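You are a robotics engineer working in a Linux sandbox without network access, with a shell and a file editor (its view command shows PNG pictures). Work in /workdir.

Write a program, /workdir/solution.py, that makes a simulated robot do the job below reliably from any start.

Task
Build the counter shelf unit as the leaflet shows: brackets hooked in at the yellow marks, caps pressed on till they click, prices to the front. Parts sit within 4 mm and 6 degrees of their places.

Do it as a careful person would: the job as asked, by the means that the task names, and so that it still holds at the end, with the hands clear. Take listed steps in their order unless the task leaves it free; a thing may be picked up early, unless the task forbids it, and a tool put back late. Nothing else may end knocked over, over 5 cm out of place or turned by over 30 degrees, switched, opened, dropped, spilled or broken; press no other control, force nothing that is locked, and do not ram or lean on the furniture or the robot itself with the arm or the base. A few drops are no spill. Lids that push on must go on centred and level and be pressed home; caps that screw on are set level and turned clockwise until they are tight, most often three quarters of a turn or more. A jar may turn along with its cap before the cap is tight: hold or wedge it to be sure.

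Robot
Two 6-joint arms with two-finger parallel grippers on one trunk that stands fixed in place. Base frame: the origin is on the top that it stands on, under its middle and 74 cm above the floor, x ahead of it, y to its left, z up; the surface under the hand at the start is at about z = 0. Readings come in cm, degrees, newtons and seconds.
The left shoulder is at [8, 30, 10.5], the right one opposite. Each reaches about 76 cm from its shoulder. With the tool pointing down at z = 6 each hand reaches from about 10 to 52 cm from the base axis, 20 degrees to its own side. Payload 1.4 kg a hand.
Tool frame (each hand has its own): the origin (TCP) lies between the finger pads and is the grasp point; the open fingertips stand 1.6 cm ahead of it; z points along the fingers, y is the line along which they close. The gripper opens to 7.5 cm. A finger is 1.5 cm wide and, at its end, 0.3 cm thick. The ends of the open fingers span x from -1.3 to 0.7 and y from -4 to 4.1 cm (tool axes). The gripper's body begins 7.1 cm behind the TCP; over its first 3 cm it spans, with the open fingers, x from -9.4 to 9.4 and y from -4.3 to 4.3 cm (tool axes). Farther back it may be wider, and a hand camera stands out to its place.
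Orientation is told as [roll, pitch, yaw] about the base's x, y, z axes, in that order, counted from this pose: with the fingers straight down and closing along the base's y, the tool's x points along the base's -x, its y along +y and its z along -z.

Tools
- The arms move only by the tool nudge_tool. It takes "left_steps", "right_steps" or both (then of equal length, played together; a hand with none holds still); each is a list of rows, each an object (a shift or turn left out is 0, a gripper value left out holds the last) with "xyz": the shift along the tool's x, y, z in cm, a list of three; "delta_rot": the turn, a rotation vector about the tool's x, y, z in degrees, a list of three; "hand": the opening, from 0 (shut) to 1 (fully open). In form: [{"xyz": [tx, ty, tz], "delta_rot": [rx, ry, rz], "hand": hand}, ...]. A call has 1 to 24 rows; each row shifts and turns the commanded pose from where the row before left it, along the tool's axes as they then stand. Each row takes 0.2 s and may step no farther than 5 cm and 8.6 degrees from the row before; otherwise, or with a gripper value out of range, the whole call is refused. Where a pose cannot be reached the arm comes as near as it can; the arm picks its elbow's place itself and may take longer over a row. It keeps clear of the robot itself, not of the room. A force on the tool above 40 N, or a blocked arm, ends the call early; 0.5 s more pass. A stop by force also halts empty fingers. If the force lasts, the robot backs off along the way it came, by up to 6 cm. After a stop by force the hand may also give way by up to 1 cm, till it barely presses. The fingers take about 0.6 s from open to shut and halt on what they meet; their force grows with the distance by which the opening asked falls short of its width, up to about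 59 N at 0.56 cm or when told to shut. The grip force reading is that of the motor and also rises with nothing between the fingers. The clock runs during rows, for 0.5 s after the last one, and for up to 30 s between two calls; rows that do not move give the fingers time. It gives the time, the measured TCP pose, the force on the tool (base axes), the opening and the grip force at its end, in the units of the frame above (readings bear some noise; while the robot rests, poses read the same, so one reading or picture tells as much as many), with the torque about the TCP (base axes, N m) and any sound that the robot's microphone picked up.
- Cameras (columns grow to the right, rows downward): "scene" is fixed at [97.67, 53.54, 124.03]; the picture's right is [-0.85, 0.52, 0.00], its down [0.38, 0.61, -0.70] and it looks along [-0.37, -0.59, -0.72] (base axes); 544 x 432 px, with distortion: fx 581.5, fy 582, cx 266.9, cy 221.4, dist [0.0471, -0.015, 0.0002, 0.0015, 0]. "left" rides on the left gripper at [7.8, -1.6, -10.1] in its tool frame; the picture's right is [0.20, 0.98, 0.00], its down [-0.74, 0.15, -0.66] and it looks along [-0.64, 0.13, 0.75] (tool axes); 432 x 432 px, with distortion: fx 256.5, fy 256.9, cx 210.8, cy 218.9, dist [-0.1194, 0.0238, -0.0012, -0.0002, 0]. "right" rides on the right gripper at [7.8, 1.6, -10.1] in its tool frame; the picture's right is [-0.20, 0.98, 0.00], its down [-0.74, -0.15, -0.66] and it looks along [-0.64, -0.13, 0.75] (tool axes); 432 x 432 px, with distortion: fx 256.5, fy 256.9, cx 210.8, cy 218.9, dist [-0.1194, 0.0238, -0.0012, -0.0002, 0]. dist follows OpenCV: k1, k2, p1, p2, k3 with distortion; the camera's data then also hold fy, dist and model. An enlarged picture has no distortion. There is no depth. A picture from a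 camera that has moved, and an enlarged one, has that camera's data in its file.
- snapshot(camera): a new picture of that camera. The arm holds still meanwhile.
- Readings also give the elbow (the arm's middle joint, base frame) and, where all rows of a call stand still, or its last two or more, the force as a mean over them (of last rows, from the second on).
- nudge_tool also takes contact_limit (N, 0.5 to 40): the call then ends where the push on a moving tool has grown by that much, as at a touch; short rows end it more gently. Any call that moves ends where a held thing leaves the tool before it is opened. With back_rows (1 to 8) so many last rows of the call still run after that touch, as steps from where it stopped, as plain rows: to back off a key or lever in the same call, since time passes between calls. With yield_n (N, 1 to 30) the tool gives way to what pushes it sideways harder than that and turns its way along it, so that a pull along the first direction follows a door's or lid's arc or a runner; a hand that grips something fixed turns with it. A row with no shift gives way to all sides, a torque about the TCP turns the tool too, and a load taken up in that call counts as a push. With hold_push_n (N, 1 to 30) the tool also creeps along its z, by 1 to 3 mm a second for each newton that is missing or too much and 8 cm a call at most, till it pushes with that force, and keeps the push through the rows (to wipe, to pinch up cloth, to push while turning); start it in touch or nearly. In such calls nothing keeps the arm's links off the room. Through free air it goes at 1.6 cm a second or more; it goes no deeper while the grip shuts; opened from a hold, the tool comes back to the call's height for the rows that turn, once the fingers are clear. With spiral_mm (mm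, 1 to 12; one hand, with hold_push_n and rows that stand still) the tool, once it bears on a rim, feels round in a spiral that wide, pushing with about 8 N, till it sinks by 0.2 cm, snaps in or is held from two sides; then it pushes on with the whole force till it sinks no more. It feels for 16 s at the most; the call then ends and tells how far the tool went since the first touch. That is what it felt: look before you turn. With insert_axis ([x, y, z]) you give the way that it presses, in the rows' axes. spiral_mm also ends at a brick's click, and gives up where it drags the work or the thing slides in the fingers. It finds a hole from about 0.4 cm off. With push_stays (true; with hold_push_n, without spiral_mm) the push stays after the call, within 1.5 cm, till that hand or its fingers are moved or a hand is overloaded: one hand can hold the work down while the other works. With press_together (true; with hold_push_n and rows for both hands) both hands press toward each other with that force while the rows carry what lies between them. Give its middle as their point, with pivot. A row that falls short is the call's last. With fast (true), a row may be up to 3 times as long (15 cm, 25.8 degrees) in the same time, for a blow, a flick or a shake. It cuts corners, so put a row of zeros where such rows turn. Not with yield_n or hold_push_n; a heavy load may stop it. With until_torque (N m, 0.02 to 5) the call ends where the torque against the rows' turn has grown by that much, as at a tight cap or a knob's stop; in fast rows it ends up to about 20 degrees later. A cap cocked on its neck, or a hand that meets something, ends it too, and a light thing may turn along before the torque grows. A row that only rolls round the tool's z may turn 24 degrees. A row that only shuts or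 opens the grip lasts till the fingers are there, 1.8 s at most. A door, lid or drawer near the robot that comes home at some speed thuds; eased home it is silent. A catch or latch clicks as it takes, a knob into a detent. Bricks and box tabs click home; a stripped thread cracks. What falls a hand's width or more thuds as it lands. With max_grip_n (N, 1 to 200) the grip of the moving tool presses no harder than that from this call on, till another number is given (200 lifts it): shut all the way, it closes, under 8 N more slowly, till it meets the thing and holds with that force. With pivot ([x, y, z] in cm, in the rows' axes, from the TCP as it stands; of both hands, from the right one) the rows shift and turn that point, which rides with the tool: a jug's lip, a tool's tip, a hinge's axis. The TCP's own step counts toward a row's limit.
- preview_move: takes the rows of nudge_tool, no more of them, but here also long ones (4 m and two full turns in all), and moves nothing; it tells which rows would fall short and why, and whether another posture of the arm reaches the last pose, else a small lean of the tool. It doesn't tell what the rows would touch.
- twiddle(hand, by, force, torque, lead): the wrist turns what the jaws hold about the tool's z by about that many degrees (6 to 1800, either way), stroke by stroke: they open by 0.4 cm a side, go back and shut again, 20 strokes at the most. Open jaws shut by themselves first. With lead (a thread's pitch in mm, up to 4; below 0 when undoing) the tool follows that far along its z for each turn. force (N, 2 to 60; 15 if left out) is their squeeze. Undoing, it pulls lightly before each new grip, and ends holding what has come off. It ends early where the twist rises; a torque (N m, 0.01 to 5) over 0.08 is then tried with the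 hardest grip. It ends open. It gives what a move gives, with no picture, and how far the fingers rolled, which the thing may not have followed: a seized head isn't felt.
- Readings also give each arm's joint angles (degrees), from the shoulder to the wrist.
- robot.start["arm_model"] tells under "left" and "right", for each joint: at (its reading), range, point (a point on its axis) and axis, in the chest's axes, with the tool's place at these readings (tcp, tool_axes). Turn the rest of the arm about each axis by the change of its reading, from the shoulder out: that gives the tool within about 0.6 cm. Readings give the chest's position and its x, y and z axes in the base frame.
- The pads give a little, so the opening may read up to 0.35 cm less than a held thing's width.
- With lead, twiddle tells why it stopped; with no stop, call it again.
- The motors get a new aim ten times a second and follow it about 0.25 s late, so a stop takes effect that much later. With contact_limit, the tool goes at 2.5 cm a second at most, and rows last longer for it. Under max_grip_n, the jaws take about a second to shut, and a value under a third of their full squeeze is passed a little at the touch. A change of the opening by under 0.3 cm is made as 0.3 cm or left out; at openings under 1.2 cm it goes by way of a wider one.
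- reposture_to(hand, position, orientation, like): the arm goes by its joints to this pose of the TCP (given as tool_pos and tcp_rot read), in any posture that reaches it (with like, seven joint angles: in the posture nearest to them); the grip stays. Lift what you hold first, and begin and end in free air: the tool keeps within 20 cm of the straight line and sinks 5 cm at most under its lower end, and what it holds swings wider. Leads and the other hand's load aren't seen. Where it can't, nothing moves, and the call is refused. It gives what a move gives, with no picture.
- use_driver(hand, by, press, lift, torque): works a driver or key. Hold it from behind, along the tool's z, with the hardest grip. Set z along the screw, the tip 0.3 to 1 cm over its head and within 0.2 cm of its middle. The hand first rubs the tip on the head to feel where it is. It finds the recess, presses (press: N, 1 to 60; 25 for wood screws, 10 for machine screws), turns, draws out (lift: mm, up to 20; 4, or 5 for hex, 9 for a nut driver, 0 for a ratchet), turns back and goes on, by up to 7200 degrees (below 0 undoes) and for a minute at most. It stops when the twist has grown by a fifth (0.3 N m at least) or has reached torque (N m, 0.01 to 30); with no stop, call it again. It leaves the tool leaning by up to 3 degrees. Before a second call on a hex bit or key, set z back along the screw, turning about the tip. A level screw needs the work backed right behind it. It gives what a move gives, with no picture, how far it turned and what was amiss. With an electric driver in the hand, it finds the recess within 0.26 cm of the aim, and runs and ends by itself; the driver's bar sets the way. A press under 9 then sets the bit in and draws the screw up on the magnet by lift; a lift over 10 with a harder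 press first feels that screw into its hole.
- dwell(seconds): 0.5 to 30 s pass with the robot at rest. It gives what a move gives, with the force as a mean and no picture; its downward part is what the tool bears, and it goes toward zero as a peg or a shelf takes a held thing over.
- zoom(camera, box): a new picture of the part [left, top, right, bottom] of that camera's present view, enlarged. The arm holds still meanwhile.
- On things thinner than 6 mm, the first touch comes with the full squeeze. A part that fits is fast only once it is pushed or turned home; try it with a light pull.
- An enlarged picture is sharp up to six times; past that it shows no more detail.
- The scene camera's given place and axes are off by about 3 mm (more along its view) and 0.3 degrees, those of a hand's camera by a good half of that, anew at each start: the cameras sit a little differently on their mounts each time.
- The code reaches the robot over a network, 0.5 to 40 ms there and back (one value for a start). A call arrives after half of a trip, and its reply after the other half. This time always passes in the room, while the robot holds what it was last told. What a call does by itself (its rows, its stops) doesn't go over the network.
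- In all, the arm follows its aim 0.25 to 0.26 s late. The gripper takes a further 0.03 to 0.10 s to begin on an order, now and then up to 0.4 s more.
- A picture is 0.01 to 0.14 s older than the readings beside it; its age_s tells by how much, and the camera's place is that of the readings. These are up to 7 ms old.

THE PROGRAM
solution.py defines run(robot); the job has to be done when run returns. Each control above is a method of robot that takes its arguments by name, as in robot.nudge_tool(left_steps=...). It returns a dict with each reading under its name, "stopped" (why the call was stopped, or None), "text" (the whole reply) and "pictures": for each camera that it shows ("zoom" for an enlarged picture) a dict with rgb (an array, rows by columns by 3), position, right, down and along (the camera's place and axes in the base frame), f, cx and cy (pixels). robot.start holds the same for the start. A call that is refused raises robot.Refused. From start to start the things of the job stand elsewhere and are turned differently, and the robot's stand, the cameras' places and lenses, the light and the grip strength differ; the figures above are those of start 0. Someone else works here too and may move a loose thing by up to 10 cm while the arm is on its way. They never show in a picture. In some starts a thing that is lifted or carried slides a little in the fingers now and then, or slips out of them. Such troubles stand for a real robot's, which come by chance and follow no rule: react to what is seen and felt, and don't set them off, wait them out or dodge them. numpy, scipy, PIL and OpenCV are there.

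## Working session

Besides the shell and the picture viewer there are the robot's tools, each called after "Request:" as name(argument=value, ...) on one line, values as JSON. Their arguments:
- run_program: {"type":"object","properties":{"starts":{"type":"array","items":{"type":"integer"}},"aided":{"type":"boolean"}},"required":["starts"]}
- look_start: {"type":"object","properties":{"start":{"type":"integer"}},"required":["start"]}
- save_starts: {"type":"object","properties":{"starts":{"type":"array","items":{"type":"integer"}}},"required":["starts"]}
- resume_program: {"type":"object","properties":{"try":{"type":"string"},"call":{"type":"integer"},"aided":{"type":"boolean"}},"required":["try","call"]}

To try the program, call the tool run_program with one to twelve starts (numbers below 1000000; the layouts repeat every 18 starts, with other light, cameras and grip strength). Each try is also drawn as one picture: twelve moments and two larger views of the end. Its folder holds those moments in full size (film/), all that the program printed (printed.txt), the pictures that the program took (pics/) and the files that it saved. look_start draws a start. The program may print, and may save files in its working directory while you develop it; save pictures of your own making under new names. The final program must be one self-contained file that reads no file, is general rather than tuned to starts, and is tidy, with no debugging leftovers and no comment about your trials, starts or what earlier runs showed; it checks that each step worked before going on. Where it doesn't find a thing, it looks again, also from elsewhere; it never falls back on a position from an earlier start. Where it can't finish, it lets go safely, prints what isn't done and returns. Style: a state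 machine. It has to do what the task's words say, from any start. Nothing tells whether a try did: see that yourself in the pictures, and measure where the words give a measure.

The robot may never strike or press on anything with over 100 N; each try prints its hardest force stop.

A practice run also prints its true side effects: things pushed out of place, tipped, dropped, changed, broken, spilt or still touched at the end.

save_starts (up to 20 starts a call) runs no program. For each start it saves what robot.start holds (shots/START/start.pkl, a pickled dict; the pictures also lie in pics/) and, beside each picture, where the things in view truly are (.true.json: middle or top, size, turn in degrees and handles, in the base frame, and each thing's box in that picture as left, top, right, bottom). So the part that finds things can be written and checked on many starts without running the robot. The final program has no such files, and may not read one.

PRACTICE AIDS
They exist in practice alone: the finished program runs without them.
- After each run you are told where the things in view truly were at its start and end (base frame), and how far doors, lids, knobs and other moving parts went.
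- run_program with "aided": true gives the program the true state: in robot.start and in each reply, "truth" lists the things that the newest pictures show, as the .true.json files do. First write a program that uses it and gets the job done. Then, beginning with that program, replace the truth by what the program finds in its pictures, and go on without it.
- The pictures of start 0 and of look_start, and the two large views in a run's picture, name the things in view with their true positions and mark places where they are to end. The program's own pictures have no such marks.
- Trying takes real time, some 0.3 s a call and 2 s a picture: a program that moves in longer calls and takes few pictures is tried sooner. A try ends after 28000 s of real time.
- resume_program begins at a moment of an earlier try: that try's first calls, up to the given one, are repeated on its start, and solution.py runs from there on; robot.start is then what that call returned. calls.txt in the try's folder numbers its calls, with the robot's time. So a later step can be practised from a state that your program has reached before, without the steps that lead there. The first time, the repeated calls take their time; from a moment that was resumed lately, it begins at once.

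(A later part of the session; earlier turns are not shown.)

```bash
cd /workdir && cat src/25_parts* src/30_world*
```

```text
def mirrored(outline):
    return [(s * a, b) for s in (-1, 1) for a, b in outline]


def base_shape():
    y, z, socket = (-13.46, 13.46), (0, 5.06), (-7.68, -4.72)
    ridge = [box((-8.48, socket[0]), y, z), box((socket[1], -4), y, z), box(socket, y, (0, 4.8))]
    ridge += [box(socket, span, z) for span in ((y[0], -12.59), (-9.41, 9.41), (12.59, y[1]))]
    plate = box((-4, 8.48), y, (0, 2.53))
    return Shape([plate] + ridge, blocks=[plate, box((-8.5, -4), y, z)])


def upright_shape():
    y, z = (-1.4, 1.4), (0, 26)
    spigot = np.r_[ring(0.445, 26), ring(0.445, 26.75), ring(0.3, 26.9)]
    marks = [(np.array([(1.3, s * a, h + b) for a, b in ((0.47, 0), (1.12, 0), (1.12, 1.88), (0.47, 1.88))]), np.eye(3)[0])
             for s in (-1, 1) for h in (6.56, 9.56, 18.56, 21.56)]
    return Shape([box((-0.56, 1.3), y, z), box((-1.3, -0.96), y, z), box((-0.96, -0.56), (-0.7, 0.7), z), spigot], marks,
                 [box((-1.3, 1.3), y, z), spigot])


def bracket_shape():
    y = (-0.15, 0.15)
    solids = [prism([(0, 0), (9, 0), (9, -1.54), (1.9, -5.2), (0, -5.2)], 1, y),
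              box((9, 11.06), y, (-1.54, 0)), box((10.58, 11.06), y, (0, 0.6))]
    for z in (0, -3):
        head = [(-0.39, 0), (-0.88, 0), (-1.03, -0.15), (-1.03, -1.17), (-0.85, -1.36), (-0.53, -1.36), (-0.39, -1.05)]
        solids += [box((-0.39, 0), y, (z - 0.66, z)), prism(np.add(head, (0, z)), 1, y)]
    return Shape(solids, blocks=[box((-1, 4), y, (-5.2, 0)), box((4, 7), y, (-3.8, 0)), box((7, 11), y, (-2, 0)), solids[2]])


def shelf_shape():
    plate = box((-5.1, 5.1), (-12.4, 12.4), (0, 0.24))
    lip = prism([(4.85, 0.24), (5.1, 0.24), (5.1, 2.3), (5.0, 2.45), (4.95, 2.45), (4.85, 2.3)], 1, (-12.15, 12.15))
    return Shape([plate, lip] + [box((-5.1, 5.1), (s * 12.15, s * 12.4), (0.24, 2.44)) for s in (-1, 1)])


def tray_shape():
    solids = [box((-1.6, 11.56), (-13.24, 13.75), (0, 0.49)), box((9.57, 11.37), (-13.04, 2.95), (0.49, 4.2)),
              box((-0.8, 3.2), (-13.04, 2.95), (0.49, 1.28))]
    cheeks = [box((9.57, 11.37), 1.16 - 4.2 * k + s * np.array((0.24, 0.6)), (4.2, 5)) for k in range(4) for s in (-1, 1)]
    return Shape(solids + cheeks, blocks=solids)


# Each part has its front towards x. The rack holds uprights, panels and rails, the tray brackets, the board shelves.
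SHAPES = {
    'base': base_shape(),
    'upright': upright_shape(),
    'panel': Shape([prism(mirrored([(9.9, 0), (10.2, 0.3), (10.2, 6.7), (9.9, 7)]), 0, (-0.15, 0.15))]),
    'cap': Shape([np.r_[ring(1.47, 0), ring(1.47, 1.43)]]),
    'bracket': bracket_shape(),
    'shelf': shelf_shape(),
    'rail': Shape([box((-0.46, 0.46), (-11.79, 11.79), (-2.6, 0))]),
    'rack': Shape([box((-12.5, 12.5), (-10.53, 5.66), (0, 2)), box((-12.5, 12.5), (5.66, 10.68), (0, 4))]),
    'tray': tray_shape(),
    'board': Shape([box((-13, 13), (-12.25, 12.25), (0, 0.55))]),
    'leaflet': Shape([prism([(0, 0), (-16, 26), (-16.5, 25.7), (-0.7, 0)], 1, (-21.5, 21.5))],
                     blocks=[box((-20, 0.5 - 2 * k), (-22, 22), (0, 3.3 * k + 3.3)) for k in range(8)]),
    'pole': Shape([box((-12, 2), (-2, 2), (0, 90)), box((-5, 5), (-5, 5), (0, 9))]),
    'mount': Shape([box((-3.8, 3.8), (-10, 10), (0, 0.5))]),
    'cloth': Shape([box((-15, 15), (0, 30), (0, 11))]),
    'wall': Shape([box((-5, 0), (-150, 150), (0, 100)), box((0, 32), (-150, 150), (58, 100))]),
}
HOMES = {'upright 1': ('rack', at(2, 8.28, 0.4)), 'upright 2': ('rack', at(-8, 8.28, 0.4)),
         **{f'panel {k + 1}': ('rack', at(0, -2.24 - 3.3 * k, 0.4) @ turn(2, 90)) for k in range(3)},
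         **{f'rail {k + 1}': ('rack', at(0, 1.08 + 3.2 * k, 2.98) @ turn(2, 90)) for k in range(2)},
         **{f'bracket {k + 1}': ('tray', at(0, 1.16 - 4.2 * k, 5.8)) for k in range(4)}}


def kind_of(name):
    return name.split()[0]


def shape_of(name):
    return SHAPES[kind_of(name)]


# ---------------------------------------------------------------- what is known of the world

def spread(tilt, yaw, across, up):
    return np.array([tilt, tilt, yaw, across, across, up], float)


def body_twists(T):
    """How a body moves for a unit of each of its own six steps: turn (radians) and shift about the origin."""
    turns = np.radians(T[:3, :3].T)
    return np.block([[turns, np.cross(T[:3, 3], turns)], [np.zeros((3, 3)), T[:3, :3].T]]).T


def joint_error_terms(q, hand):
    """What the joints' true angles owe to their zeros, to bending under weight and to backlash, 6 x 14."""
    torques = weight_torques(link_poses(q, hand))
    return np.c_[np.eye(6), np.diag(torques)[:, 1:5], np.diag(np.tanh(torques / 0.05))[:, 1:5]]


JOINT_ERROR = np.r_[np.zeros(6), 0.05, 0.04, 0.38, 0.45, [0.2] * 4]
JOINT_ERROR_SPREAD = np.r_[0.8, 0.6, 0.6, 1.6, 1.8, 2.6, 0.03, 0.04, 0.15, 0.25, [0.1] * 4]
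PLAY = np.array([0.17, 0.15, 0.15, 0.25, 0.25, 0.3])


class World:
    """One Kalman filter over the things' poses, the cameras' mounts and the arms' joint errors."""

    def __init__(self):
        self.value, self.slot, self.parent = {}, {}, {}
        self.cov = np.zeros((0, 0))
        self.joints, self.opening = {}, {}

    def put(self, name, value, sigma, parent=None):
        """Take up a value, forgetting what was known of it."""
        if name not in self.slot:
            self.slot[name] = slice(len(self.cov), len(self.cov) + len(sigma))
            self.cov = np.pad(self.cov, (0, len(sigma)))
        slot = self.slot[name]
        self.value[name], self.parent[name] = np.array(value, float), parent
        self.cov[slot], self.cov[:, slot] = 0, 0
        self.loosen(name, sigma)

    def loosen(self, name, sigma, about=None):
        """Add doubt, in the thing's own axes or in those of another pose."""
        root = np.diag(sigma) if about is None else np.linalg.solve(body_twists(self.pose(name)), body_twists(about) * sigma)
        self.cov[self.slot[name], self.slot[name]] += root @ root.T

    def fade(self, name, keep, sigma):
        """Let a zero-mean unknown keep only that share of its value."""
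        slot = self.slot[name]
        self.value[name] = self.value[name] * keep
        self.cov[slot] *= keep
        self.cov[:, slot] *= keep
        self.loosen(name, sigma * np.sqrt(1 - keep ** 2))

    def swap(self, first, second):
        for table in (self.value, self.slot, self.parent):
            table[first], table[second] = table[second], table[first]

    def shift(self, step):
        for name, slot in self.slot.items():
            value = self.value[name]
            self.value[name] = value @ screw(step[slot]) if value.ndim == 2 else value + step[slot]

    def things(self):
        return [name for name in self.value if kind_of(name) in SHAPES]

    def true_joints(self, hand, read):
        return read + joint_error_terms(read, hand) @ self.value[hand + ' error'] + self.value[hand + ' play']

    def frame(self, name):
        """The pose of a thing, tool or camera, and its twist for a unit of each unknown."""
        twists = np.zeros((6, len(self.cov)))
        if name is None:
            return np.eye(4), twists
        if name in SIDE:
            poses = link_poses(self.true_joints(name, self.joints[name]), name)
            twists[:, self.slot[name + ' play']] = joint_twists(poses)
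            twists[:, self.slot[name + ' error']] = joint_twists(poses) @ joint_error_terms(self.joints[name], name)
            return poses[6], twists
        T, twists = self.frame(self.parent[name])
        T = T @ self.value[name]
        twists[:, self.slot[name]] = body_twists(T)
        return T, twists

    def pose(self, name):
        if name in SIDE:
            return tool_pose(self.true_joints(name, self.joints[name]), name)
        return np.eye(4) if name is None else self.pose(self.parent[name]) @ self.value[name]

    def arm(self, hand):
        """Centres and radii of the balls that fill an arm."""
        return place_balls(arm_balls(hand, self.opening[hand]), link_poses(self.true_joints(hand, self.joints[hand]), hand))

    def hidden(self, eye, points):
        """Which points a thing or an arm hides from the eye."""
        hidden = np.zeros(len(points), bool)
        for name in self.things():
            back = inv(self.pose(name))
            hidden[~hidden] = shape_of(name).hides(carry(back, eye), carry(back, points[~hidden]))
        for hand in self.joints:
            centres, radii = self.arm(hand)
            apart = norm(centres - eye) > 6
            centres, radii, rays = centres[apart] - eye, radii[apart], points[~hidden] - eye
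            along = unit(rays) @ centres.T
            hit = (norm(centres) ** 2 - along ** 2 < radii ** 2) & (along > 0) & (along < norm(rays)[:, None])
            hidden[~hidden] = hit.any(1)
        return hidden
```

```bash
cd /workdir && cat src/40_vision* src/50_plan*
```

```text
# ---------------------------------------------------------------- fitting shapes to pictures

class View:
    """A picture, with the lens that took it."""

    def __init__(self, camera, picture):
        self.camera, self.rgb = camera, picture['rgb']
        self.image = cv2.GaussianBlur(self.rgb.astype(np.float32), (0, 0), 0.7)
        self.size = np.array(self.rgb.shape[1::-1])
        self.focal = np.array([picture['f'], picture.get('fy', picture['f'])])
        self.centre = np.array([picture['cx'], picture['cy']])
        self.dist = np.zeros(5) if picture.get('dist') is None else np.array(picture['dist'])
        smooth = cv2.blur(self.image, (1, 7))
        self.grain = max(np.median(norm(smooth[:, 2:] - smooth[:, :-2])) / 2, 0.15)

    def pixels(self, points):
        """Pixels of points in the camera's axes; far outside the picture for what lies out of sight."""
        flat = points[..., :2] / np.maximum(points[..., 2:], 1e-3)
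        x, y = np.moveaxis(flat.clip(-3, 3), -1, 0)
        k1, k2, p1, p2, k3 = self.dist
        r = x * x + y * y
        scale = np.where(r < 1.6 * norm(self.size / 2 / self.focal) ** 2, 1 + r * (k1 + r * (k2 + r * k3)), 1)
        return np.stack([x * scale + 2 * p1 * x * y + p2 * (r + 2 * x * x),
                         y * scale + 2 * p2 * x * y + p1 * (r + 2 * y * y)], -1) * self.focal + self.centre

    def shows(self, pixels, rim=4):
        return ((pixels > rim) & (pixels < self.size - 1 - rim)).all(-1)

    def colours(self, pixels):
        pixels = pixels.astype(np.float32)
        return cv2.remap(self.image, pixels[..., 0], pixels[..., 1], cv2.INTER_LINEAR, borderMode=cv2.BORDER_REPLICATE)

    def steps_across(self, pixels, normals, reach):
        """The clearest steps of colour along each normal: their offsets in pixels and their weights."""
        offsets = np.arange(-reach - 2, reach + 3)
        line = pixels[:, None] + offsets[:, None] * normals[:, None]
        along = (normals[:, ::-1] * (1, -1))[:, None]
        profile = np.mean([self.colours(line + t * along) for t in (-3, -1.5, 0, 1.5, 3)], axis=0)
        slope = norm(profile[:, 2:] - profile[:, :-2]) / 2
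        before, here, after = slope[:, :-2], slope[:, 1:-1], slope[:, 2:]
        strength = np.maximum(here - 2.5 * self.grain, 0) * ((here > before) & (here >= after))
        weights = strength / (strength + 2 * self.grain + 0.01 * profile[:, 2:-2].mean(2))
        places = offsets[2:-2] + (0.5 * (after - before) / np.maximum(2 * here - before - after, 1e-6)).clip(-1, 1)
        best = np.argsort(-weights, axis=1)[:, :min(2 + reach // 5, 8)]
        return np.take_along_axis(places, best, 1), np.take_along_axis(weights, best, 1)


class Outline:
    """The visible edge points of some things in a view, and how far each moves across its edge per unknown."""

    def __init__(self, world, view, names, spacing=6):
        camera, camera_twists = world.frame(view.camera)
        eye, back, rows, self.twists = camera[:3, 3], inv(camera), [], []
        for number, name in enumerate(names):
            shape, (T, twists) = shape_of(name), world.frame(name)
            k = np.flatnonzero(shape.facing(carry(inv(T), eye)))
            pixels = view.pixels(carry(back @ T, shape.points[k]))
            run = view.pixels(carry(back @ T, shape.points[k] + Shape.STEP * shape.tangents[k])) - pixels
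            stride = 2 ** np.round(np.log2(spacing / (norm(run) + 1e-3))).clip(0, 8)
            long_enough = (shape.inset[k] * norm(run) / Shape.STEP > 2) | name.startswith('cap')
            keep = view.shows(pixels) & (shape.rank[k] % stride == 0) & long_enough
            k = k[keep]
            rows.append(np.c_[carry(T, shape.points[k]), carry(T, shape.points[k] + 0.02 * shape.outward[k]), pixels[keep],
                              unit(run[keep])[:, ::-1] * (1, -1), np.full(len(k), number), shape.edge[k]])
            self.twists.append(twists - camera_twists)
        rows = np.concatenate(rows)
        rows = rows[~world.hidden(eye, rows[:, 3:6])]
        self.points, self.pixels, self.normals = rows[:, :3], rows[:, 6:8], rows[:, 8:10]
        self.owner, self.edge = rows[:, 10].astype(int), rows[:, 11].astype(int)
        self.pull = np.stack([((view.pixels(carry(back, self.points + 0.01 * e)) - self.pixels) * self.normals).sum(1) / 0.01
                              for e in np.eye(3)], 1)
        moments = np.c_[np.cross(self.points, self.pull), self.pull]
        self.slopes = np.concatenate([moments[self.owner == n] @ twists for n, twists in enumerate(self.twists)])
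        _, which, counts = np.unique(self.owner * 10000 + self.edge, return_inverse=True, return_counts=True)
        self.blur = np.hypot(1.0, 0.025 * norm(self.pull))
        self.variance = 0.3 ** 2 + (0.2 ** 2 + (0.015 * norm(self.pull)) ** 2) * np.maximum(counts[which] / 2, 1)


def fit(world, views, names, starts=32):
    """Fit the things' edges to the views, and give the share of their points that met an edge."""
    before = dict(world.value)
    values, vectors = np.linalg.eigh(world.cov)
    root = vectors * np.sqrt(values.clip(0))
    state = np.zeros(len(root))
    for stage in range(3):
        outlines = [(view, Outline(world, view, names, 6 if stage else 10)) for view in views]
        outlines = [(view, o) for view, o in outlines if len(o.points)]
        if sum(len(o.points) for _, o in outlines) < 8:
            return 0.0
        slopes, blur, variance = (np.concatenate([getattr(o, key) for _, o in outlines]) for key in ('slopes', 'blur', 'variance'))
        slopes = slopes @ root
        values, basis = np.linalg.eigh(slopes.T @ (slopes / variance[:, None]))
        basis = basis[:, values >= min(0.01, values.max())]
        slopes = slopes @ basis
        doubt = np.percentile(norm(slopes), 80)
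        reach = int(np.clip(3 * doubt + 3, 5, (90, 10, 5)[stage]))
        places, weights = map(np.concatenate, zip(*[view.steps_across(o.pixels, o.normals, reach) for view, o in outlines]))
        origin = basis.T @ state
        count = (starts, 4, 1)[stage]
        steps = RNG.normal(size=(count, len(origin))) * (np.arange(count) > 3)[:, None]
        widths = reach / 3 * 0.5 ** (np.arange(count) % 4)
        for shrink in (1, 1, 0.7, 0.5, 0.35, 0.25, 0.15, 0.1, 0, 0, 0):
            width = np.maximum(widths[:, None] * shrink, blur)
            misses = places - (steps @ slopes.T)[..., None]
            nearness = weights * np.exp(-0.5 * (misses / width[..., None]) ** 2)
            match = nearness.max(2)
            aims = places[np.arange(len(places)), nearness.argmax(2)]
            trust = match / (match + 0.25) / (variance * width / blur)
            info = (slopes.T * trust[:, None]) @ slopes + np.eye(len(origin))
            steps = np.linalg.solve(info, ((trust * aims) @ slopes - origin)[..., None])[..., 0]
        best = np.argmax(match.mean(1) * min(len(places), 300) - 0.5 * ((steps + origin) ** 2).sum(1))
        state = state + basis @ steps[best]
        world.value = dict(before)
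        world.shift(root @ state)
    gain = root @ basis
    world.cov = world.cov - gain @ (np.eye(len(origin)) - np.linalg.inv(info[best])) @ gain.T
    return (match[best] > 0.15).sum() / (len(places) + 4)


def recognise(world, views, names, doubt=lambda size: None, sizes=(0,), need=0.7):
    """Fit with growing doubt till the edges are met. The world takes the best fit, if that meets the needed share."""
    before, best = (world.value, world.cov), None
    for size in sizes:
        world.value, world.cov = dict(before[0]), before[1].copy()
        doubt(size)
        share = fit(world, views, names)
        if share >= need:
            best, need = (world.value, world.cov), share + 0.05
        if share > 0.87:
            break
    world.value, world.cov = best or before
    return best is not None


# ---------------------------------------------------------------- keeping clear

def fill_with_balls(shape, T):
    """Balls that fill a shape in the pose T."""
    balls = []
    for low, high in shape.blocks:
        radius = (high - low).min() / 2
        rows = [np.linspace(a + radius, b - radius, int((b - a - 2 * radius) / 1.8 + 1.99)) for a, b in zip(low, high)]
        balls += [(*centre, radius) for centre in carry(T, box(*rows))]
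    return np.array(balls)


class Space:
    """The room as one arm meets it, with what that hand carries. Alone, it meets only the other arm's shoulder."""

    def __init__(self, world, hand, opening=None, ignore=(), alone=False):
        self.hand = hand
        self.balls = arm_balls(hand, world.opening[hand] if opening is None else opening)
        self.balls[6][:, 3] -= (1 - norm(self.balls[6][:, :3]) / 10).clip(0, 0.8)  # the fingertips need less room
        names = [name for name in world.things() if name not in ignore]
        load = [fill_with_balls(shape_of(name), world.value[name]) for name in names if world.parent[name] == hand]
        self.balls[6] = np.concatenate([self.balls[6]] + load)
        self.things = [(shape_of(name), world.pose(name)) for name in names if world.parent[name] != hand]
        centres, radii = world.arm(OTHER[hand])
        self.other = (centres[:1], radii[:1] + 5) if alone else (centres, radii + (radii > 2))

    def clearance(self, q, enough=2.5):
        """The least gap, up to enough, for each of the postures; three degrees to a joint's limit count as a cm."""
        q = np.atleast_2d(q)
        centres, radii = place_balls(self.balls, link_poses(q, self.hand))
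        gaps = np.minimum(centres[..., 2] - radii, enough)
        lows, highs = np.moveaxis(centres, 2, 0) - radii - enough, np.moveaxis(centres, 2, 0) + radii + enough

        def close_to(points, margin=0):
            return np.nonzero(((lows < points.max(0)[:, None, None] + margin) & (highs > points.min(0)[:, None, None] - margin)).all(0))

        for shape, T in self.things:
            near = close_to(carry(T, shape.bounds))
            if len(near[0]):
                gaps[near] = np.minimum(gaps[near], shape.distance(carry(inv(T), centres[near])) - radii[near[1]])
        near = close_to(self.other[0], self.other[1].max())
        if len(near[0]):
            gaps[near] = np.minimum(gaps[near], (cdist(centres[near], self.other[0]) - self.other[1]).min(1) - radii[near[1]])
        upper, gripper = len(self.balls[1]), len(self.balls[6])
        own = norm(centres[:, :upper:2, None] - centres[:, None, -gripper:]) - radii[:upper:2, None] - radii[-gripper:]
        return np.minimum.reduce([gaps.min(1), own.min((1, 2)) - 0.5, joint_margin(q) / 3])

    def room(self, ways, enough=2.5):
        """The least gap along each of the ways; a way is a row of tool poses."""
        q = posture(ways, self.hand)
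        gaps = np.minimum(joint_margin(q).min(-1) / 3, enough)
        for k in range(q.shape[-2]):
            live = gaps > 0
            if live.any():
                gaps[live] = np.minimum(gaps[live], self.clearance(q[live][:, k], enough))
        return gaps

    def way_out(self, T, length=5.0):
        """The end of the clearest straight way back from the tool pose T."""
        back, side = -T[:3, 2], T[:3, 0]
        directions = unit(np.array([back, back + UP, UP] + [back + share * side for share in (-2, -1, -0.5, 0.5, 1, 2)]))
        shares = np.linspace(0.1, 1, 8)
        ways = np.array([[at(*d * length * share) @ T for share in shares] for d in directions])
        gaps = self.clearance(posture(ways, self.hand).reshape(-1, 6)).reshape(len(ways), -1)
        return ways[np.argmax(gaps.min(1).round(1) + 0.3 * gaps[:, -1].round(1) + 0.1 * gaps.mean(1)), -1]

    def route(self, start, goal, wanted=2.5):
        """Postures from start to goal with straight, clear ways between them, or None."""
        ends = np.array([start, goal])
        at_ends = self.clearance(ends) - 0.15

        def advance(a, b):
            way = np.linspace(a, b, int(np.abs(b - a).max() / 2) + 2)
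            need = np.minimum((at_ends + 0.04 * np.abs(way[:, None] - ends).max(2)).min(1), wanted)
            for k in range(0, len(way), 16):
                blocked = np.flatnonzero(self.clearance(way[k:k + 16], wanted) < need[k:k + 16])
                if len(blocked):
                    return way[max(k + blocked[0] - 2, 0)], False
            return b, True

        if advance(start, goal)[1]:
            return [start, goal]
        trees = [[(start, None)], [(goal, None)]]
        for attempt in range(1200):
            aim = (ends[attempt // 2 % 2] + RNG.normal(size=6) * RNG.choice([10, 25, 50])).clip(LOW + 6, HIGH - 6)
            for tree in trees[::1 if attempt % 2 else -1]:
                node = min(tree, key=lambda n: norm(n[0] - aim))
                aim, arrived = advance(node[0], aim)
                if not arrived and norm(aim - node[0]) < 1:
                    break
                tree.append((aim, node))
            if arrived:
                break
        else:
            return None
        path = []
        for node in (trees[1][-1][1], trees[0][-1]):
            while node:
                path.append(node[0])
                node = node[1]
            path.reverse()
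        for _ in range(60):
            if len(path) < 3:
                break
            i, j = sorted(RNG.choice(len(path) - 1, 2, replace=False))
            a, b = (path[k] + RNG.random() * (path[k + 1] - path[k]) for k in (i, j))
            if advance(a, b)[1]:
                path[i + 1:j + 1] = [a, b]
        return path


def postures_to_see(world, hand, target, distance):
    """Free postures in which the hand's camera has the target in view at about that distance."""
    q = RNG.uniform(LOW + 12, HIGH - 12, (60000, 6))
    q[:, 0] = posture(at(*target), hand)[0] + RNG.uniform(-45, 45, len(q))
    seen = inv(tool_pose(q, hand) @ HAND_CAMERA[hand])[:, :3] @ np.r_[target, 1]
    aimed = unit(seen) @ (0, -0.3, 0.954) > 0.96
    q = q[aimed][np.argsort(np.abs(norm(seen[aimed]) - distance))[:150]]
    gaps = Space(world, hand).clearance(q, 4)
    return q[gaps > gaps.max() - 0.7]
```

```bash
cd /workdir && cat src/60_motion* src/70_grasp* src/72_pass* src/75_site*
```

```text
# ---------------------------------------------------------------- moving and looking

FRICTION = np.array([0.2, 0.1, 0.1, 0.2, 0.3, 0.28])  # degrees that a joint trails its order
LOAD_FRICTION = np.array([0, 0.07, 0.075, 0.27, 0.1, 0])  # and more for each N m that it bears
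COMPLIANCE = np.degrees(0.01 / np.array([80, 80, 80, 12, 12, 12]))  # degrees per N cm
SHAKE = np.array([1, 1, -1, 1, -1, 1])


class Trouble(Exception):
    """A step did not go as it should."""


def read_joints(reply, hand):
    """The joint readings, sharpened by the finer reading of the tool's pose."""
    j, s = reply[hand + '_joint angles'], -SIDE[hand]
    q = np.array([s * j[0], j[1], j[3], j[4], s * (j[5] - 90), s * j[6]])
    roll, pitch, yaw = reply[hand + '_tcp_rot']
    fine = posture(at(*reply[hand + '_tool_pos']) @ turn(2, yaw) @ turn(1, pitch) @ turn(0, roll) @ DOWN, hand)
    return fine if np.abs(fine - q).max() < 1.5 else q


def row_lengths(postures, hand):
    """The steps between postures, as shares of what one row may do."""
    steps = np.diff(tool_pose(postures, hand), axis=0)
    turns = np.degrees(norm(steps[:, :3, :3].reshape(-1, 9)) / np.sqrt(2))
    return np.maximum.reduce([norm(steps[:, :3, 3]) / 4, turns / 8.4, np.abs(np.diff(postures, axis=0)).max(1) / 10])


def force_at(point, force):
    return np.r_[np.cross(point, force), force]


class Rig:
    """The robot's controls, in terms of joint angles, and the world's record of where the arms are."""

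    def __init__(self, robot):
        self.robot, self.world, self.order = robot, World(), {}
        self.sag, self.push = dict.fromkeys(SIDE, np.zeros(6)), dict.fromkeys(SIDE, np.zeros(6))
        scene = robot.start['pictures']['scene']
        self.world.put('scene camera', axes_pose(*(scene[k] for k in ('position', 'right', 'down', 'along'))),
                       spread(0.3, 0.3, 0.3, 0.6))
        self.lens = {camera: View(camera + ' camera', picture) for camera, picture in robot.start['pictures'].items()}
        for hand in SIDE:
            self.world.put(hand + ' error', JOINT_ERROR, JOINT_ERROR_SPREAD)
            self.world.put(hand + ' play', np.zeros(6), PLAY)
            self.world.put(hand + ' camera', HAND_CAMERA[hand], spread(0.2, 0.2, 0.15, 0.25), hand)
            self.world.joints[hand] = self.order[hand] = read_joints(robot.start, hand)
        self.take(robot.start)

    def take(self, reply):
        self.reply = reply
        for hand in SIDE:
            q = read_joints(reply, hand)
            self.world.fade(hand + ' play', np.exp(-np.abs(q - self.world.joints[hand]).max() / 25), PLAY)
            self.world.joints[hand], self.world.opening[hand] = q, reply[hand + '_opening']
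        return reply

    def true_joints(self, hand):
        return self.world.true_joints(hand, self.world.joints[hand])

    def anchor(self, hand, q):
        """Order a posture close by outright, so that the rows after it count from a known pose."""
        T, s = tool_pose(q, hand), -SIDE[hand]
        angles = Rotation.from_matrix((T @ DOWN)[:3, :3]).as_euler('xyz', degrees=True)
        like = np.array([s * q[0], q[1], 0, q[2], q[3], s * q[4] + 90, s * q[5]])
        self.take(self.robot.reposture_to(hand=hand, position=T[:3, 3].tolist(), orientation=angles.tolist(), like=like.tolist()))
        self.order[hand] = q

    def send(self, hand, rows):
        self.take(self.robot.nudge_tool(**{hand + '_steps': rows}))
        if self.reply['stopped'] or 'out of reach' in self.reply['text']:
            self.order[hand], self.push[hand] = self.world.joints[hand], np.zeros(6)
            raise Trouble(f'the {hand} arm stopped: {self.reply["stopped"] or "out of reach"}')

    def play(self, hand, postures):
        """Order the postures, one row for each unless the step is too long for a row."""
        postures = np.vstack([self.order[hand], np.clip(postures, LOW + 0.3, HIGH - 0.3)])
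        counts = row_lengths(postures, hand).astype(int) + 1
        postures = np.concatenate([np.linspace(a, b, n + 1)[1:] for a, b, n in zip(postures, postures[1:], counts)])
        for batch in np.array_split(postures, -(-len(postures) // 24)):
            poses = tool_pose(np.vstack([self.order[hand], batch]), hand)
            steps = [unscrew(inv(a) @ b).tolist() for a, b in zip(poses, poses[1:])]
            self.order[hand] = batch[-1]
            self.send(hand, [{'delta_rot': step[:3], 'xyz': step[3:]} for step in steps])

    def drive(self, hand, path, pace=0.9, space=None, push=None, shake=0.0):
        """Take the arm through true postures, ordering each joint ahead by its sag and its friction.

        It slows down where the space is tight. A push (torque about the origin, force) is built up on the way.
        """
        path = [self.true_joints(hand), *path]
        fine = np.concatenate([np.linspace(a, b, int(np.abs(b - a).max()) + 2) for a, b in zip(path, path[1:])])
        if space:
            pace = pace * (space.clearance(fine[1:], 4) / 4).clip(0.2)
        count = np.r_[0, np.cumsum(row_lengths(fine, hand) / pace + 1e-9)]
        times = np.linspace(0, count[-1], int(count[-1]) + 2)[1:]
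        rows = np.stack([np.interp(times, count, column) for column in fine.T], 1)
        last, orders, before = self.world.joints[hand], [], self.push[hand]
        self.push[hand] = np.zeros(6) if push is None else push
        for k, q in enumerate(rows):
            poses = link_poses(q, hand)
            aim = 2 * q - self.world.true_joints(hand, q)
            aim += q - self.world.true_joints(hand, aim)
            friction = FRICTION + LOAD_FRICTION * np.abs(weight_torques(poses))
            wrench = before + (self.push[hand] - before) * min((k + 1) / min(len(rows), 4), 1)
            rest = aim + self.sag[hand] + COMPLIANCE * np.degrees(wrench @ joint_twists(poses))
            orders.append(rest + friction * (np.tanh((aim - last) / 0.04) + shake * SHAKE * (-1) ** k))
            last = aim
        self.play(hand, orders + [orders[-1], rest])
        return last - self.world.joints[hand]

    def glide(self, hand, T, pace=0.25, pivot=np.eye(4), **options):
        """Move the tool to T so that the pivot, a pose in the tool's axes, goes straight."""
        start = self.world.pose(hand) @ pivot
        path = posture(np.array([between(start, T @ pivot, share) for share in np.linspace(0, 1, 11)[1:]]) @ inv(pivot), hand)
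        if joint_margin(path).min() < -4:
            raise Trouble(f'the {hand} arm cannot reach')
        return self.drive(hand, path, pace, **options)

    def settle(self, hand, T, points=((0, 0, 0),), within=0.1):
        """In free air, bring the tool to T, till these points of it are that close to their places."""
        for gain in (0.7, 0.5, 0.4, 0.4, 0.3, 0.3):
            if norm(carry(T, points) - carry(self.world.pose(hand), points)).max() < within:
                break
            self.sag[hand] = self.sag[hand] + gain * self.glide(hand, T).clip(-1, 1)

    def travel(self, hand, q):
        """Go to the posture q round whatever is in the way."""
        space = Space(self.world, hand)
        path = space.route(self.true_joints(hand), q) or space.route(self.true_joints(hand), q, 1.0)
        if not path:
            raise Trouble(f'the {hand} arm has no clear way')
        self.sag[hand] = (self.sag[hand] + 0.7 * self.drive(hand, path[1:], space=space)).clip(-4, 4)

    def grip(self, hand, opening):
        if abs(opening - self.world.opening[hand]) > 0.25:
            self.send(hand, [{'hand': float(min(opening / 7.5, 1))}] * 3)

    def snapshot(self, camera):
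        return View(camera + ' camera', self.robot.snapshot(camera=camera)['pictures'][camera])

    def zoom(self, camera, points, rim=10):
        """An enlarged view of the points."""
        lens = self.lens[camera]
        pixels = lens.pixels(carry(inv(self.world.pose(camera + ' camera')), points)).clip(0, lens.size)
        low, high = pixels.min(0) - rim, pixels.max(0) + rim
        half = lens.size / 2 * np.clip(((high - low) / lens.size).max(), 1 / 6, 0.99)
        middle = np.clip((low + high) / 2, half, lens.size - 1 - half)
        corners = [int(v) for v in np.r_[middle - half, middle + half]]
        return View(camera + ' camera', self.robot.zoom(camera=camera, box=corners)['pictures']['zoom'])


# ---------------------------------------------------------------- where the parts go and how to hold them

def hook_way(z):
    return [(3.0, 0, z + 0.9), (1.3, 0, z + 0.9), (1.3, 0, z)]


# In the leaflet's order: what bears each part, and its way in the bearers' axes from free air to its seat.
UPRIGHTS = ('upright 1', 'upright 2')
STEPS = {
    **{f'upright {k + 1}': (('base',), [(-6.2, y, 5.7), (-6.2, y, 0)]) for k, y in enumerate((-11, 11))},
    **{f'panel {k + 1}': (UPRIGHTS, [(-0.76, 0, z) for z in (26.6, 21, 13 + 3.5 * k, 5.08 + 7 * k)]) for k in range(3)},
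    **{f'cap {k + 1}': ((UPRIGHTS[k],), [(0, 0, 27.5), (0, 0, 26)]) for k in range(2)},
}
for tier, height in ((1, 10.26), (2, 22.26)):
    STEPS.update({f'bracket {2 * tier - 1 + k}': ((UPRIGHTS[k],), hook_way(height)) for k in range(2)})
    STEPS[f'shelf {tier}'] = (f'bracket {2 * tier - 1}', f'bracket {2 * tier}'), [(5.6, 0, 1.6), (5.3, 0, 0)]
    STEPS[f'rail {tier}'] = (f'shelf {tier}',), [(4.98, 0, 5.6), (4.98, 0, 2.7)]

LIFT = {'upright': 5, 'panel': 7.5, 'cap': 3, 'bracket': 4, 'shelf': 4, 'rail': 4}
WIDTHS = {'base': (4.5, 27, 5), 'rack': (25, 5, 4), 'upright': (2.6, 2.8, 27), 'panel': (0.3, 20.4, 7), 'cap': (2.95, 2.95, 1.5),
          'bracket': (12, 0.3, 1.55), 'shelf': (0.25, 0.25, 0.25), 'rail': (0.92, 23.6, 2.6)}  # between the pads, along each axis
SYMMETRY = {'panel': (0, 180), 'cap': range(0, 360, 15)}


def way_of(world, name):
    """The poses that a part goes through to its seat, as its bearers now stand."""
    bearers, offsets = STEPS[name]
    poses = [world.pose(bearer) for bearer in bearers]
    if len(poses) == 1:
        return np.array([poses[0] @ at(*offset) for offset in offsets])
    ends = zip(carry(poses[0], offsets), carry(poses[1], offsets))
    return np.array([axes_pose((a + b) / 2, np.cross(unit(b - a), UP), unit(b - a), UP) for a, b in ends])


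PAD = at(0.1, 0, 0.9)  # the middle of the pads, in the tool's axes


def pinches(points, yaws, tilts, roll=0):
    return [(*point, roll, yaw, tilt) for point in points for yaw in yaws for tilt in tilts]


class Grasps:
    """Tool poses in a part's axes: the pads at a point, the fingers rolled about x, turned about z and then tilted."""

    def __init__(self, kind, best, rows):
        shape, rows = SHAPES[kind], np.array(rows, float)
        poses = turn(0, rows[:, 3]) @ turn(2, rows[:, 4]) @ turn(1, -rows[:, 5]) @ DOWN
        poses[:, :3, 3] = rows[:, :3]
        self.kind, self.turns, poses = kind, turn(2, np.array(SYMMETRY.get(kind, [0]))), poses @ inv(PAD)
        bodies = [hand_balls('right', self.opening(T))[:-2 * len(FINGER)] for T in poses]
        clear = [(shape.distance(carry(T, body[:, :3])) - body[:, 3]).min() > 0.5 for T, body in zip(poses, bodies)]
        self.poses, self.rows = poses[clear], rows[clear]
        self.flaw = 0.004 * norm(self.rows[:, :3] - best) ** 2 + 0.0005 * np.abs(self.rows[:, 5]) + 0.003 * self.rows[:, 3]

    def width(self, grasps):
        return np.array(WIDTHS[self.kind])[np.abs(grasps[..., :3, 1]).argmax(-1)]

    def opening(self, grasps):
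        return np.clip(1.3 * self.width(grasps) + 0.8, 1.5, 7.5)

    def room(self, world, hand, name, way, poses=None):
        """For each grasp, the room that the arm has along a way of the part, and the part's best turn about its own axis."""
        poses = self.poses if poses is None else poses
        gaps, openings = np.zeros((len(poses), len(self.turns))), self.opening(poses)
        for opening in set(openings):
            ways = np.array(way) @ self.turns[:, None] @ poses[openings == opening, None, None]
            gaps[openings == opening] = Space(world, hand, opening, [name], alone=True).room(ways)
        return gaps.max(1), self.turns[gaps.argmax(1)]


ALL_ROUND = range(-180, 180, 10)
GRASPS = {kind: Grasps(kind, *family) for kind, family in {
    'base': ((-6.24, 0, 3.7), pinches([(-6.24, y, 3.7) for y in range(-12, 13, 4)], (90, 270), range(-30, 31, 15))),
    'rack': ((0, 8.17, 3.3), pinches([(x, 8.17, 3.3) for x in range(-9, 10, 3)], (0, 180), range(-30, 31, 15))),
    'upright': ((0, 0, 12), pinches([(0, 0, z) for z in (10, 14, 18, 22)], (0, 90, 180, 270), range(-110, 111, 10))),
    'panel': ((0, 0, 5.7), pinches([(0, y, 5.7) for y in np.r_[-7.5:-5.5:0.25, -5:9]], (270,), range(-60, 71, 5))),
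    'cap': ((0, 0, 1), pinches([(0, 0, 1.0)], (0,), range(-45, 61, 5))),
    'bracket': ((5, 0, -2), pinches([(x, 0, -0.8) for x in (2.5, 4, 6, 7, 8, 9, 10)] + [(2.5, 0, -2.5), (4, 0, -2.5), (5.3, 0, -2.4),
                                    (6.5, 0, -2), (2, 0, -4.2)], (0, 180), ALL_ROUND) + pinches([(9.6, 0, -0.77)], (0, 180), ALL_ROUND, 90)),
    'shelf': ((4.98, 0, 1.4), pinches([(4.98, y, 1.4) for y in range(-8, 9, 2)], (90, 270), range(-50, 66, 5))),
    'rail': ((0, 0, 0), pinches([(0, y, -0.2) for y in range(-8, 9, 2)], (90, 270), range(-50, 66, 5))),
}.items()}


def room_to_fit(world, hand, name, poses=None):
    return GRASPS[kind_of(name)].room(world, hand, name, way_of(world, name), poses)


def room_to_pick(world, hand, name, poses=None):
    T = world.pose(name)
    return GRASPS[kind_of(name)].room(world, hand, name, [T, at(z=LIFT[kind_of(name)]) @ T], poses)


# ---------------------------------------------------------------- passing a part from hand to hand

PASSING_COST = 0.3


def cramp(room):
    """The cost of working with so little room."""
    return np.where(room > 0.1, np.exp(-2 * np.maximum(room, 0)), np.inf)


def passing_costs(grasps, hand, own, others):
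    """The cost of passing a part from each of this hand's grasps to each of the other hand's."""
    mine, theirs = ([place_balls({0: hand_balls(h, grasps.opening(T))}, [T]) for T in poses]
                    for h, poses in ((hand, own), (OTHER[hand], others)))
    centres, radii = map(np.concatenate, zip(*mine))
    gaps = [((cdist(centres, balls[0]) - balls[1]).min(1) - radii).reshape(len(own), -1).min(1) for balls in theirs]
    return cramp(np.array(gaps).T - 0.3) + PASSING_COST


class Outlook:
    """For each hand and grasp, the cost of bringing a part to its seat with up to two passes between the hands."""

    def __init__(self, world, name):
        self.grasps = GRASPS[kind_of(name)]
        self.costs = {hand: cramp(room_to_fit(world, hand, name)[0]) + self.grasps.flaw for hand in SIDE}
        for _ in range(2):
            self.costs = {hand: np.minimum(costs, self.passes(hand, self.grasps.poses)[1].min(1) + self.grasps.flaw)
                          for hand, costs in self.costs.items()}

    def passes(self, hand, own, count=40):
        """The other hand's best grasps, and the cost of going on by them from each of these."""
        best = np.argsort(self.costs[OTHER[hand]] + RNG.uniform(0, 0.3, len(self.grasps.poses)))[:count]
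        return self.grasps.poses[best], passing_costs(self.grasps, hand, own, self.grasps.poses[best]) + self.costs[OTHER[hand]][best]


def meeting_pose(world, name, grasp):
    """A pose of the held part, in free air, at which the other hand can take it by that grasp, or None."""
    giver, grasps, count = world.parent[name], GRASPS[kind_of(name)], 40000
    poses = np.tile(np.eye(4), (count, 1, 1))
    poses[:, :3, :3] = Rotation.from_quat(RNG.normal(size=(count, 4))).as_matrix()
    middles = RNG.uniform((20, -25, 14), (50, 25, 50), (count, 3))
    poses[:, :3, 3] = middles - poses[:, :3, :3] @ shape_of(name).middle
    holds = {giver: inv(world.value[name]), OTHER[giver]: grasp}
    ways = {hand: poses[:, None] @ np.array([T, T @ at(z=-5)]) for hand, T in holds.items()}
    ease = np.min([joint_margin(posture(way, hand)).min(1) for hand, way in ways.items()], 0)
    best = np.argsort(0.2 * middles[:, 2] - np.minimum(ease, 20))[:200]
    room = np.min([Space(world, hand, grasps.opening(holds[hand]), [name] * (hand != giver), alone=True).room(way[best], 4)
                   for hand, way in ways.items()], 0)
    for k in best[room > max(room.max() - 1, 1.5)]:
        (a, a_radii), (b, b_radii) = (
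            place_balls(arm_balls(hand, grasps.opening(holds[hand])), link_poses(posture(way[k, 0], hand), hand)) for hand, way in ways.items())
        both = a_radii[:, None] + b_radii
        if (cdist(a, b) - both - 1.5 * (both > 5)).min() > 0.3:
            return poses[k]
    return None


# ---------------------------------------------------------------- where to build

def ground_gap(poses, shape, T):
    """The gap on the table between the base, in each of these poses, and a shape in the pose T."""
    own, other = box(*zip(SHAPES['base'].low[:2], SHAPES['base'].high[:2]), (0,)), carry(T, shape.bounds)
    gaps = []
    for frame in (poses, np.broadcast_to(flat(T), poses.shape)):
        a, b = (inv(frame) @ P @ np.c_[points, np.ones(len(points))].T for P, points in ((poses, own), (np.eye(4), other)))
        gaps.append(np.maximum(a.min(-1) - b.max(-1), b.min(-1) - a.max(-1))[..., :2].max(-1))
    return np.max(gaps, 0)


def cheapest_cells(tolls, start, goal):
    """The cheapest chain of neighbouring cells through a grid of tolls, or None."""
    steps = box(*[(-1, 0, 1)] * 3).astype(int)
    costs = np.full(tolls.shape, 1e9)
    costs[goal] = 0
    for _ in range(sum(tolls.shape)):
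        costs = np.minimum(costs, tolls + grey_erosion(costs, structure=-norm(steps).reshape(3, 3, 3)))
    costs, cells = np.pad(costs, 1, constant_values=1e9), [np.array(start)]
    while tuple(cells[-1]) != goal:
        ahead = costs[tuple((cells[-1] + steps + 1).T)] + norm(steps)
        if ahead.min() > 1e8:
            return None
        cells.append(cells[-1] + steps[ahead.argmin()])
    return cells


def way_to_site(world):
    """How far the rack must give, and the poses by which the base then slides to where both arms reach all of the unit.

    That is midway between the arms, facing ahead, and so near that the rack can go back to its place.
    """
    start, rack = world.pose('base'), world.pose('rack')
    yaws = np.linspace(yaw_of(start), 0, int(abs(yaw_of(start)) / 3) + 2)
    xs, ys = np.arange(13.5, max(start[0, 3] + 5, 25), 0.5), np.linspace(1.2 * start[1, 3], 0, int(abs(start[1, 3]) * 1.6) + 2)
    poses = np.array([[at(x, y) for y in ys] for x in xs]) @ turn(2, yaws)[:, None, None]
    fixed = np.min([ground_gap(poses, shape_of(name), world.pose(name)) for name in world.things()
                    if not {name, world.parent[name]} & {'base', 'rack', 'wall'}], 0)
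    ends = [k for k, x in enumerate(xs) if x < 17.1 and fixed[-1, k, -1] > 0.4]
    roomy = [k for k in ends if ground_gap(poses[-1, k, -1], SHAPES['rack'], rack) > -2.5]
    goal = (len(yaws) - 1, max(roomy + ends[:1], default=0), len(ys) - 1)
    for margin, shift in itertools.product((1.0, 0.2), range(13)):
        gaps = np.minimum(fixed, ground_gap(poses, SHAPES['rack'], rack @ at(shift)))
        needed = np.minimum(margin, np.minimum(norm(poses[..., :2, 3] - start[:2, 3]) - 2, norm(poses[..., :2, 3] - poses[goal][:2, 3])) / 8)
        cells = cheapest_cells(np.where(gaps > needed, 6 / gaps.clip(0.1, 3), 1e9),
                               (0, np.abs(xs - start[0, 3]).argmin(), np.abs(ys - start[1, 3]).argmin()), goal)
        if cells:
            return shift, [poses[tuple(cell)] for cell in cells[:0:-3][::-1]]
    raise Trouble('there is no room to slide the base')
```

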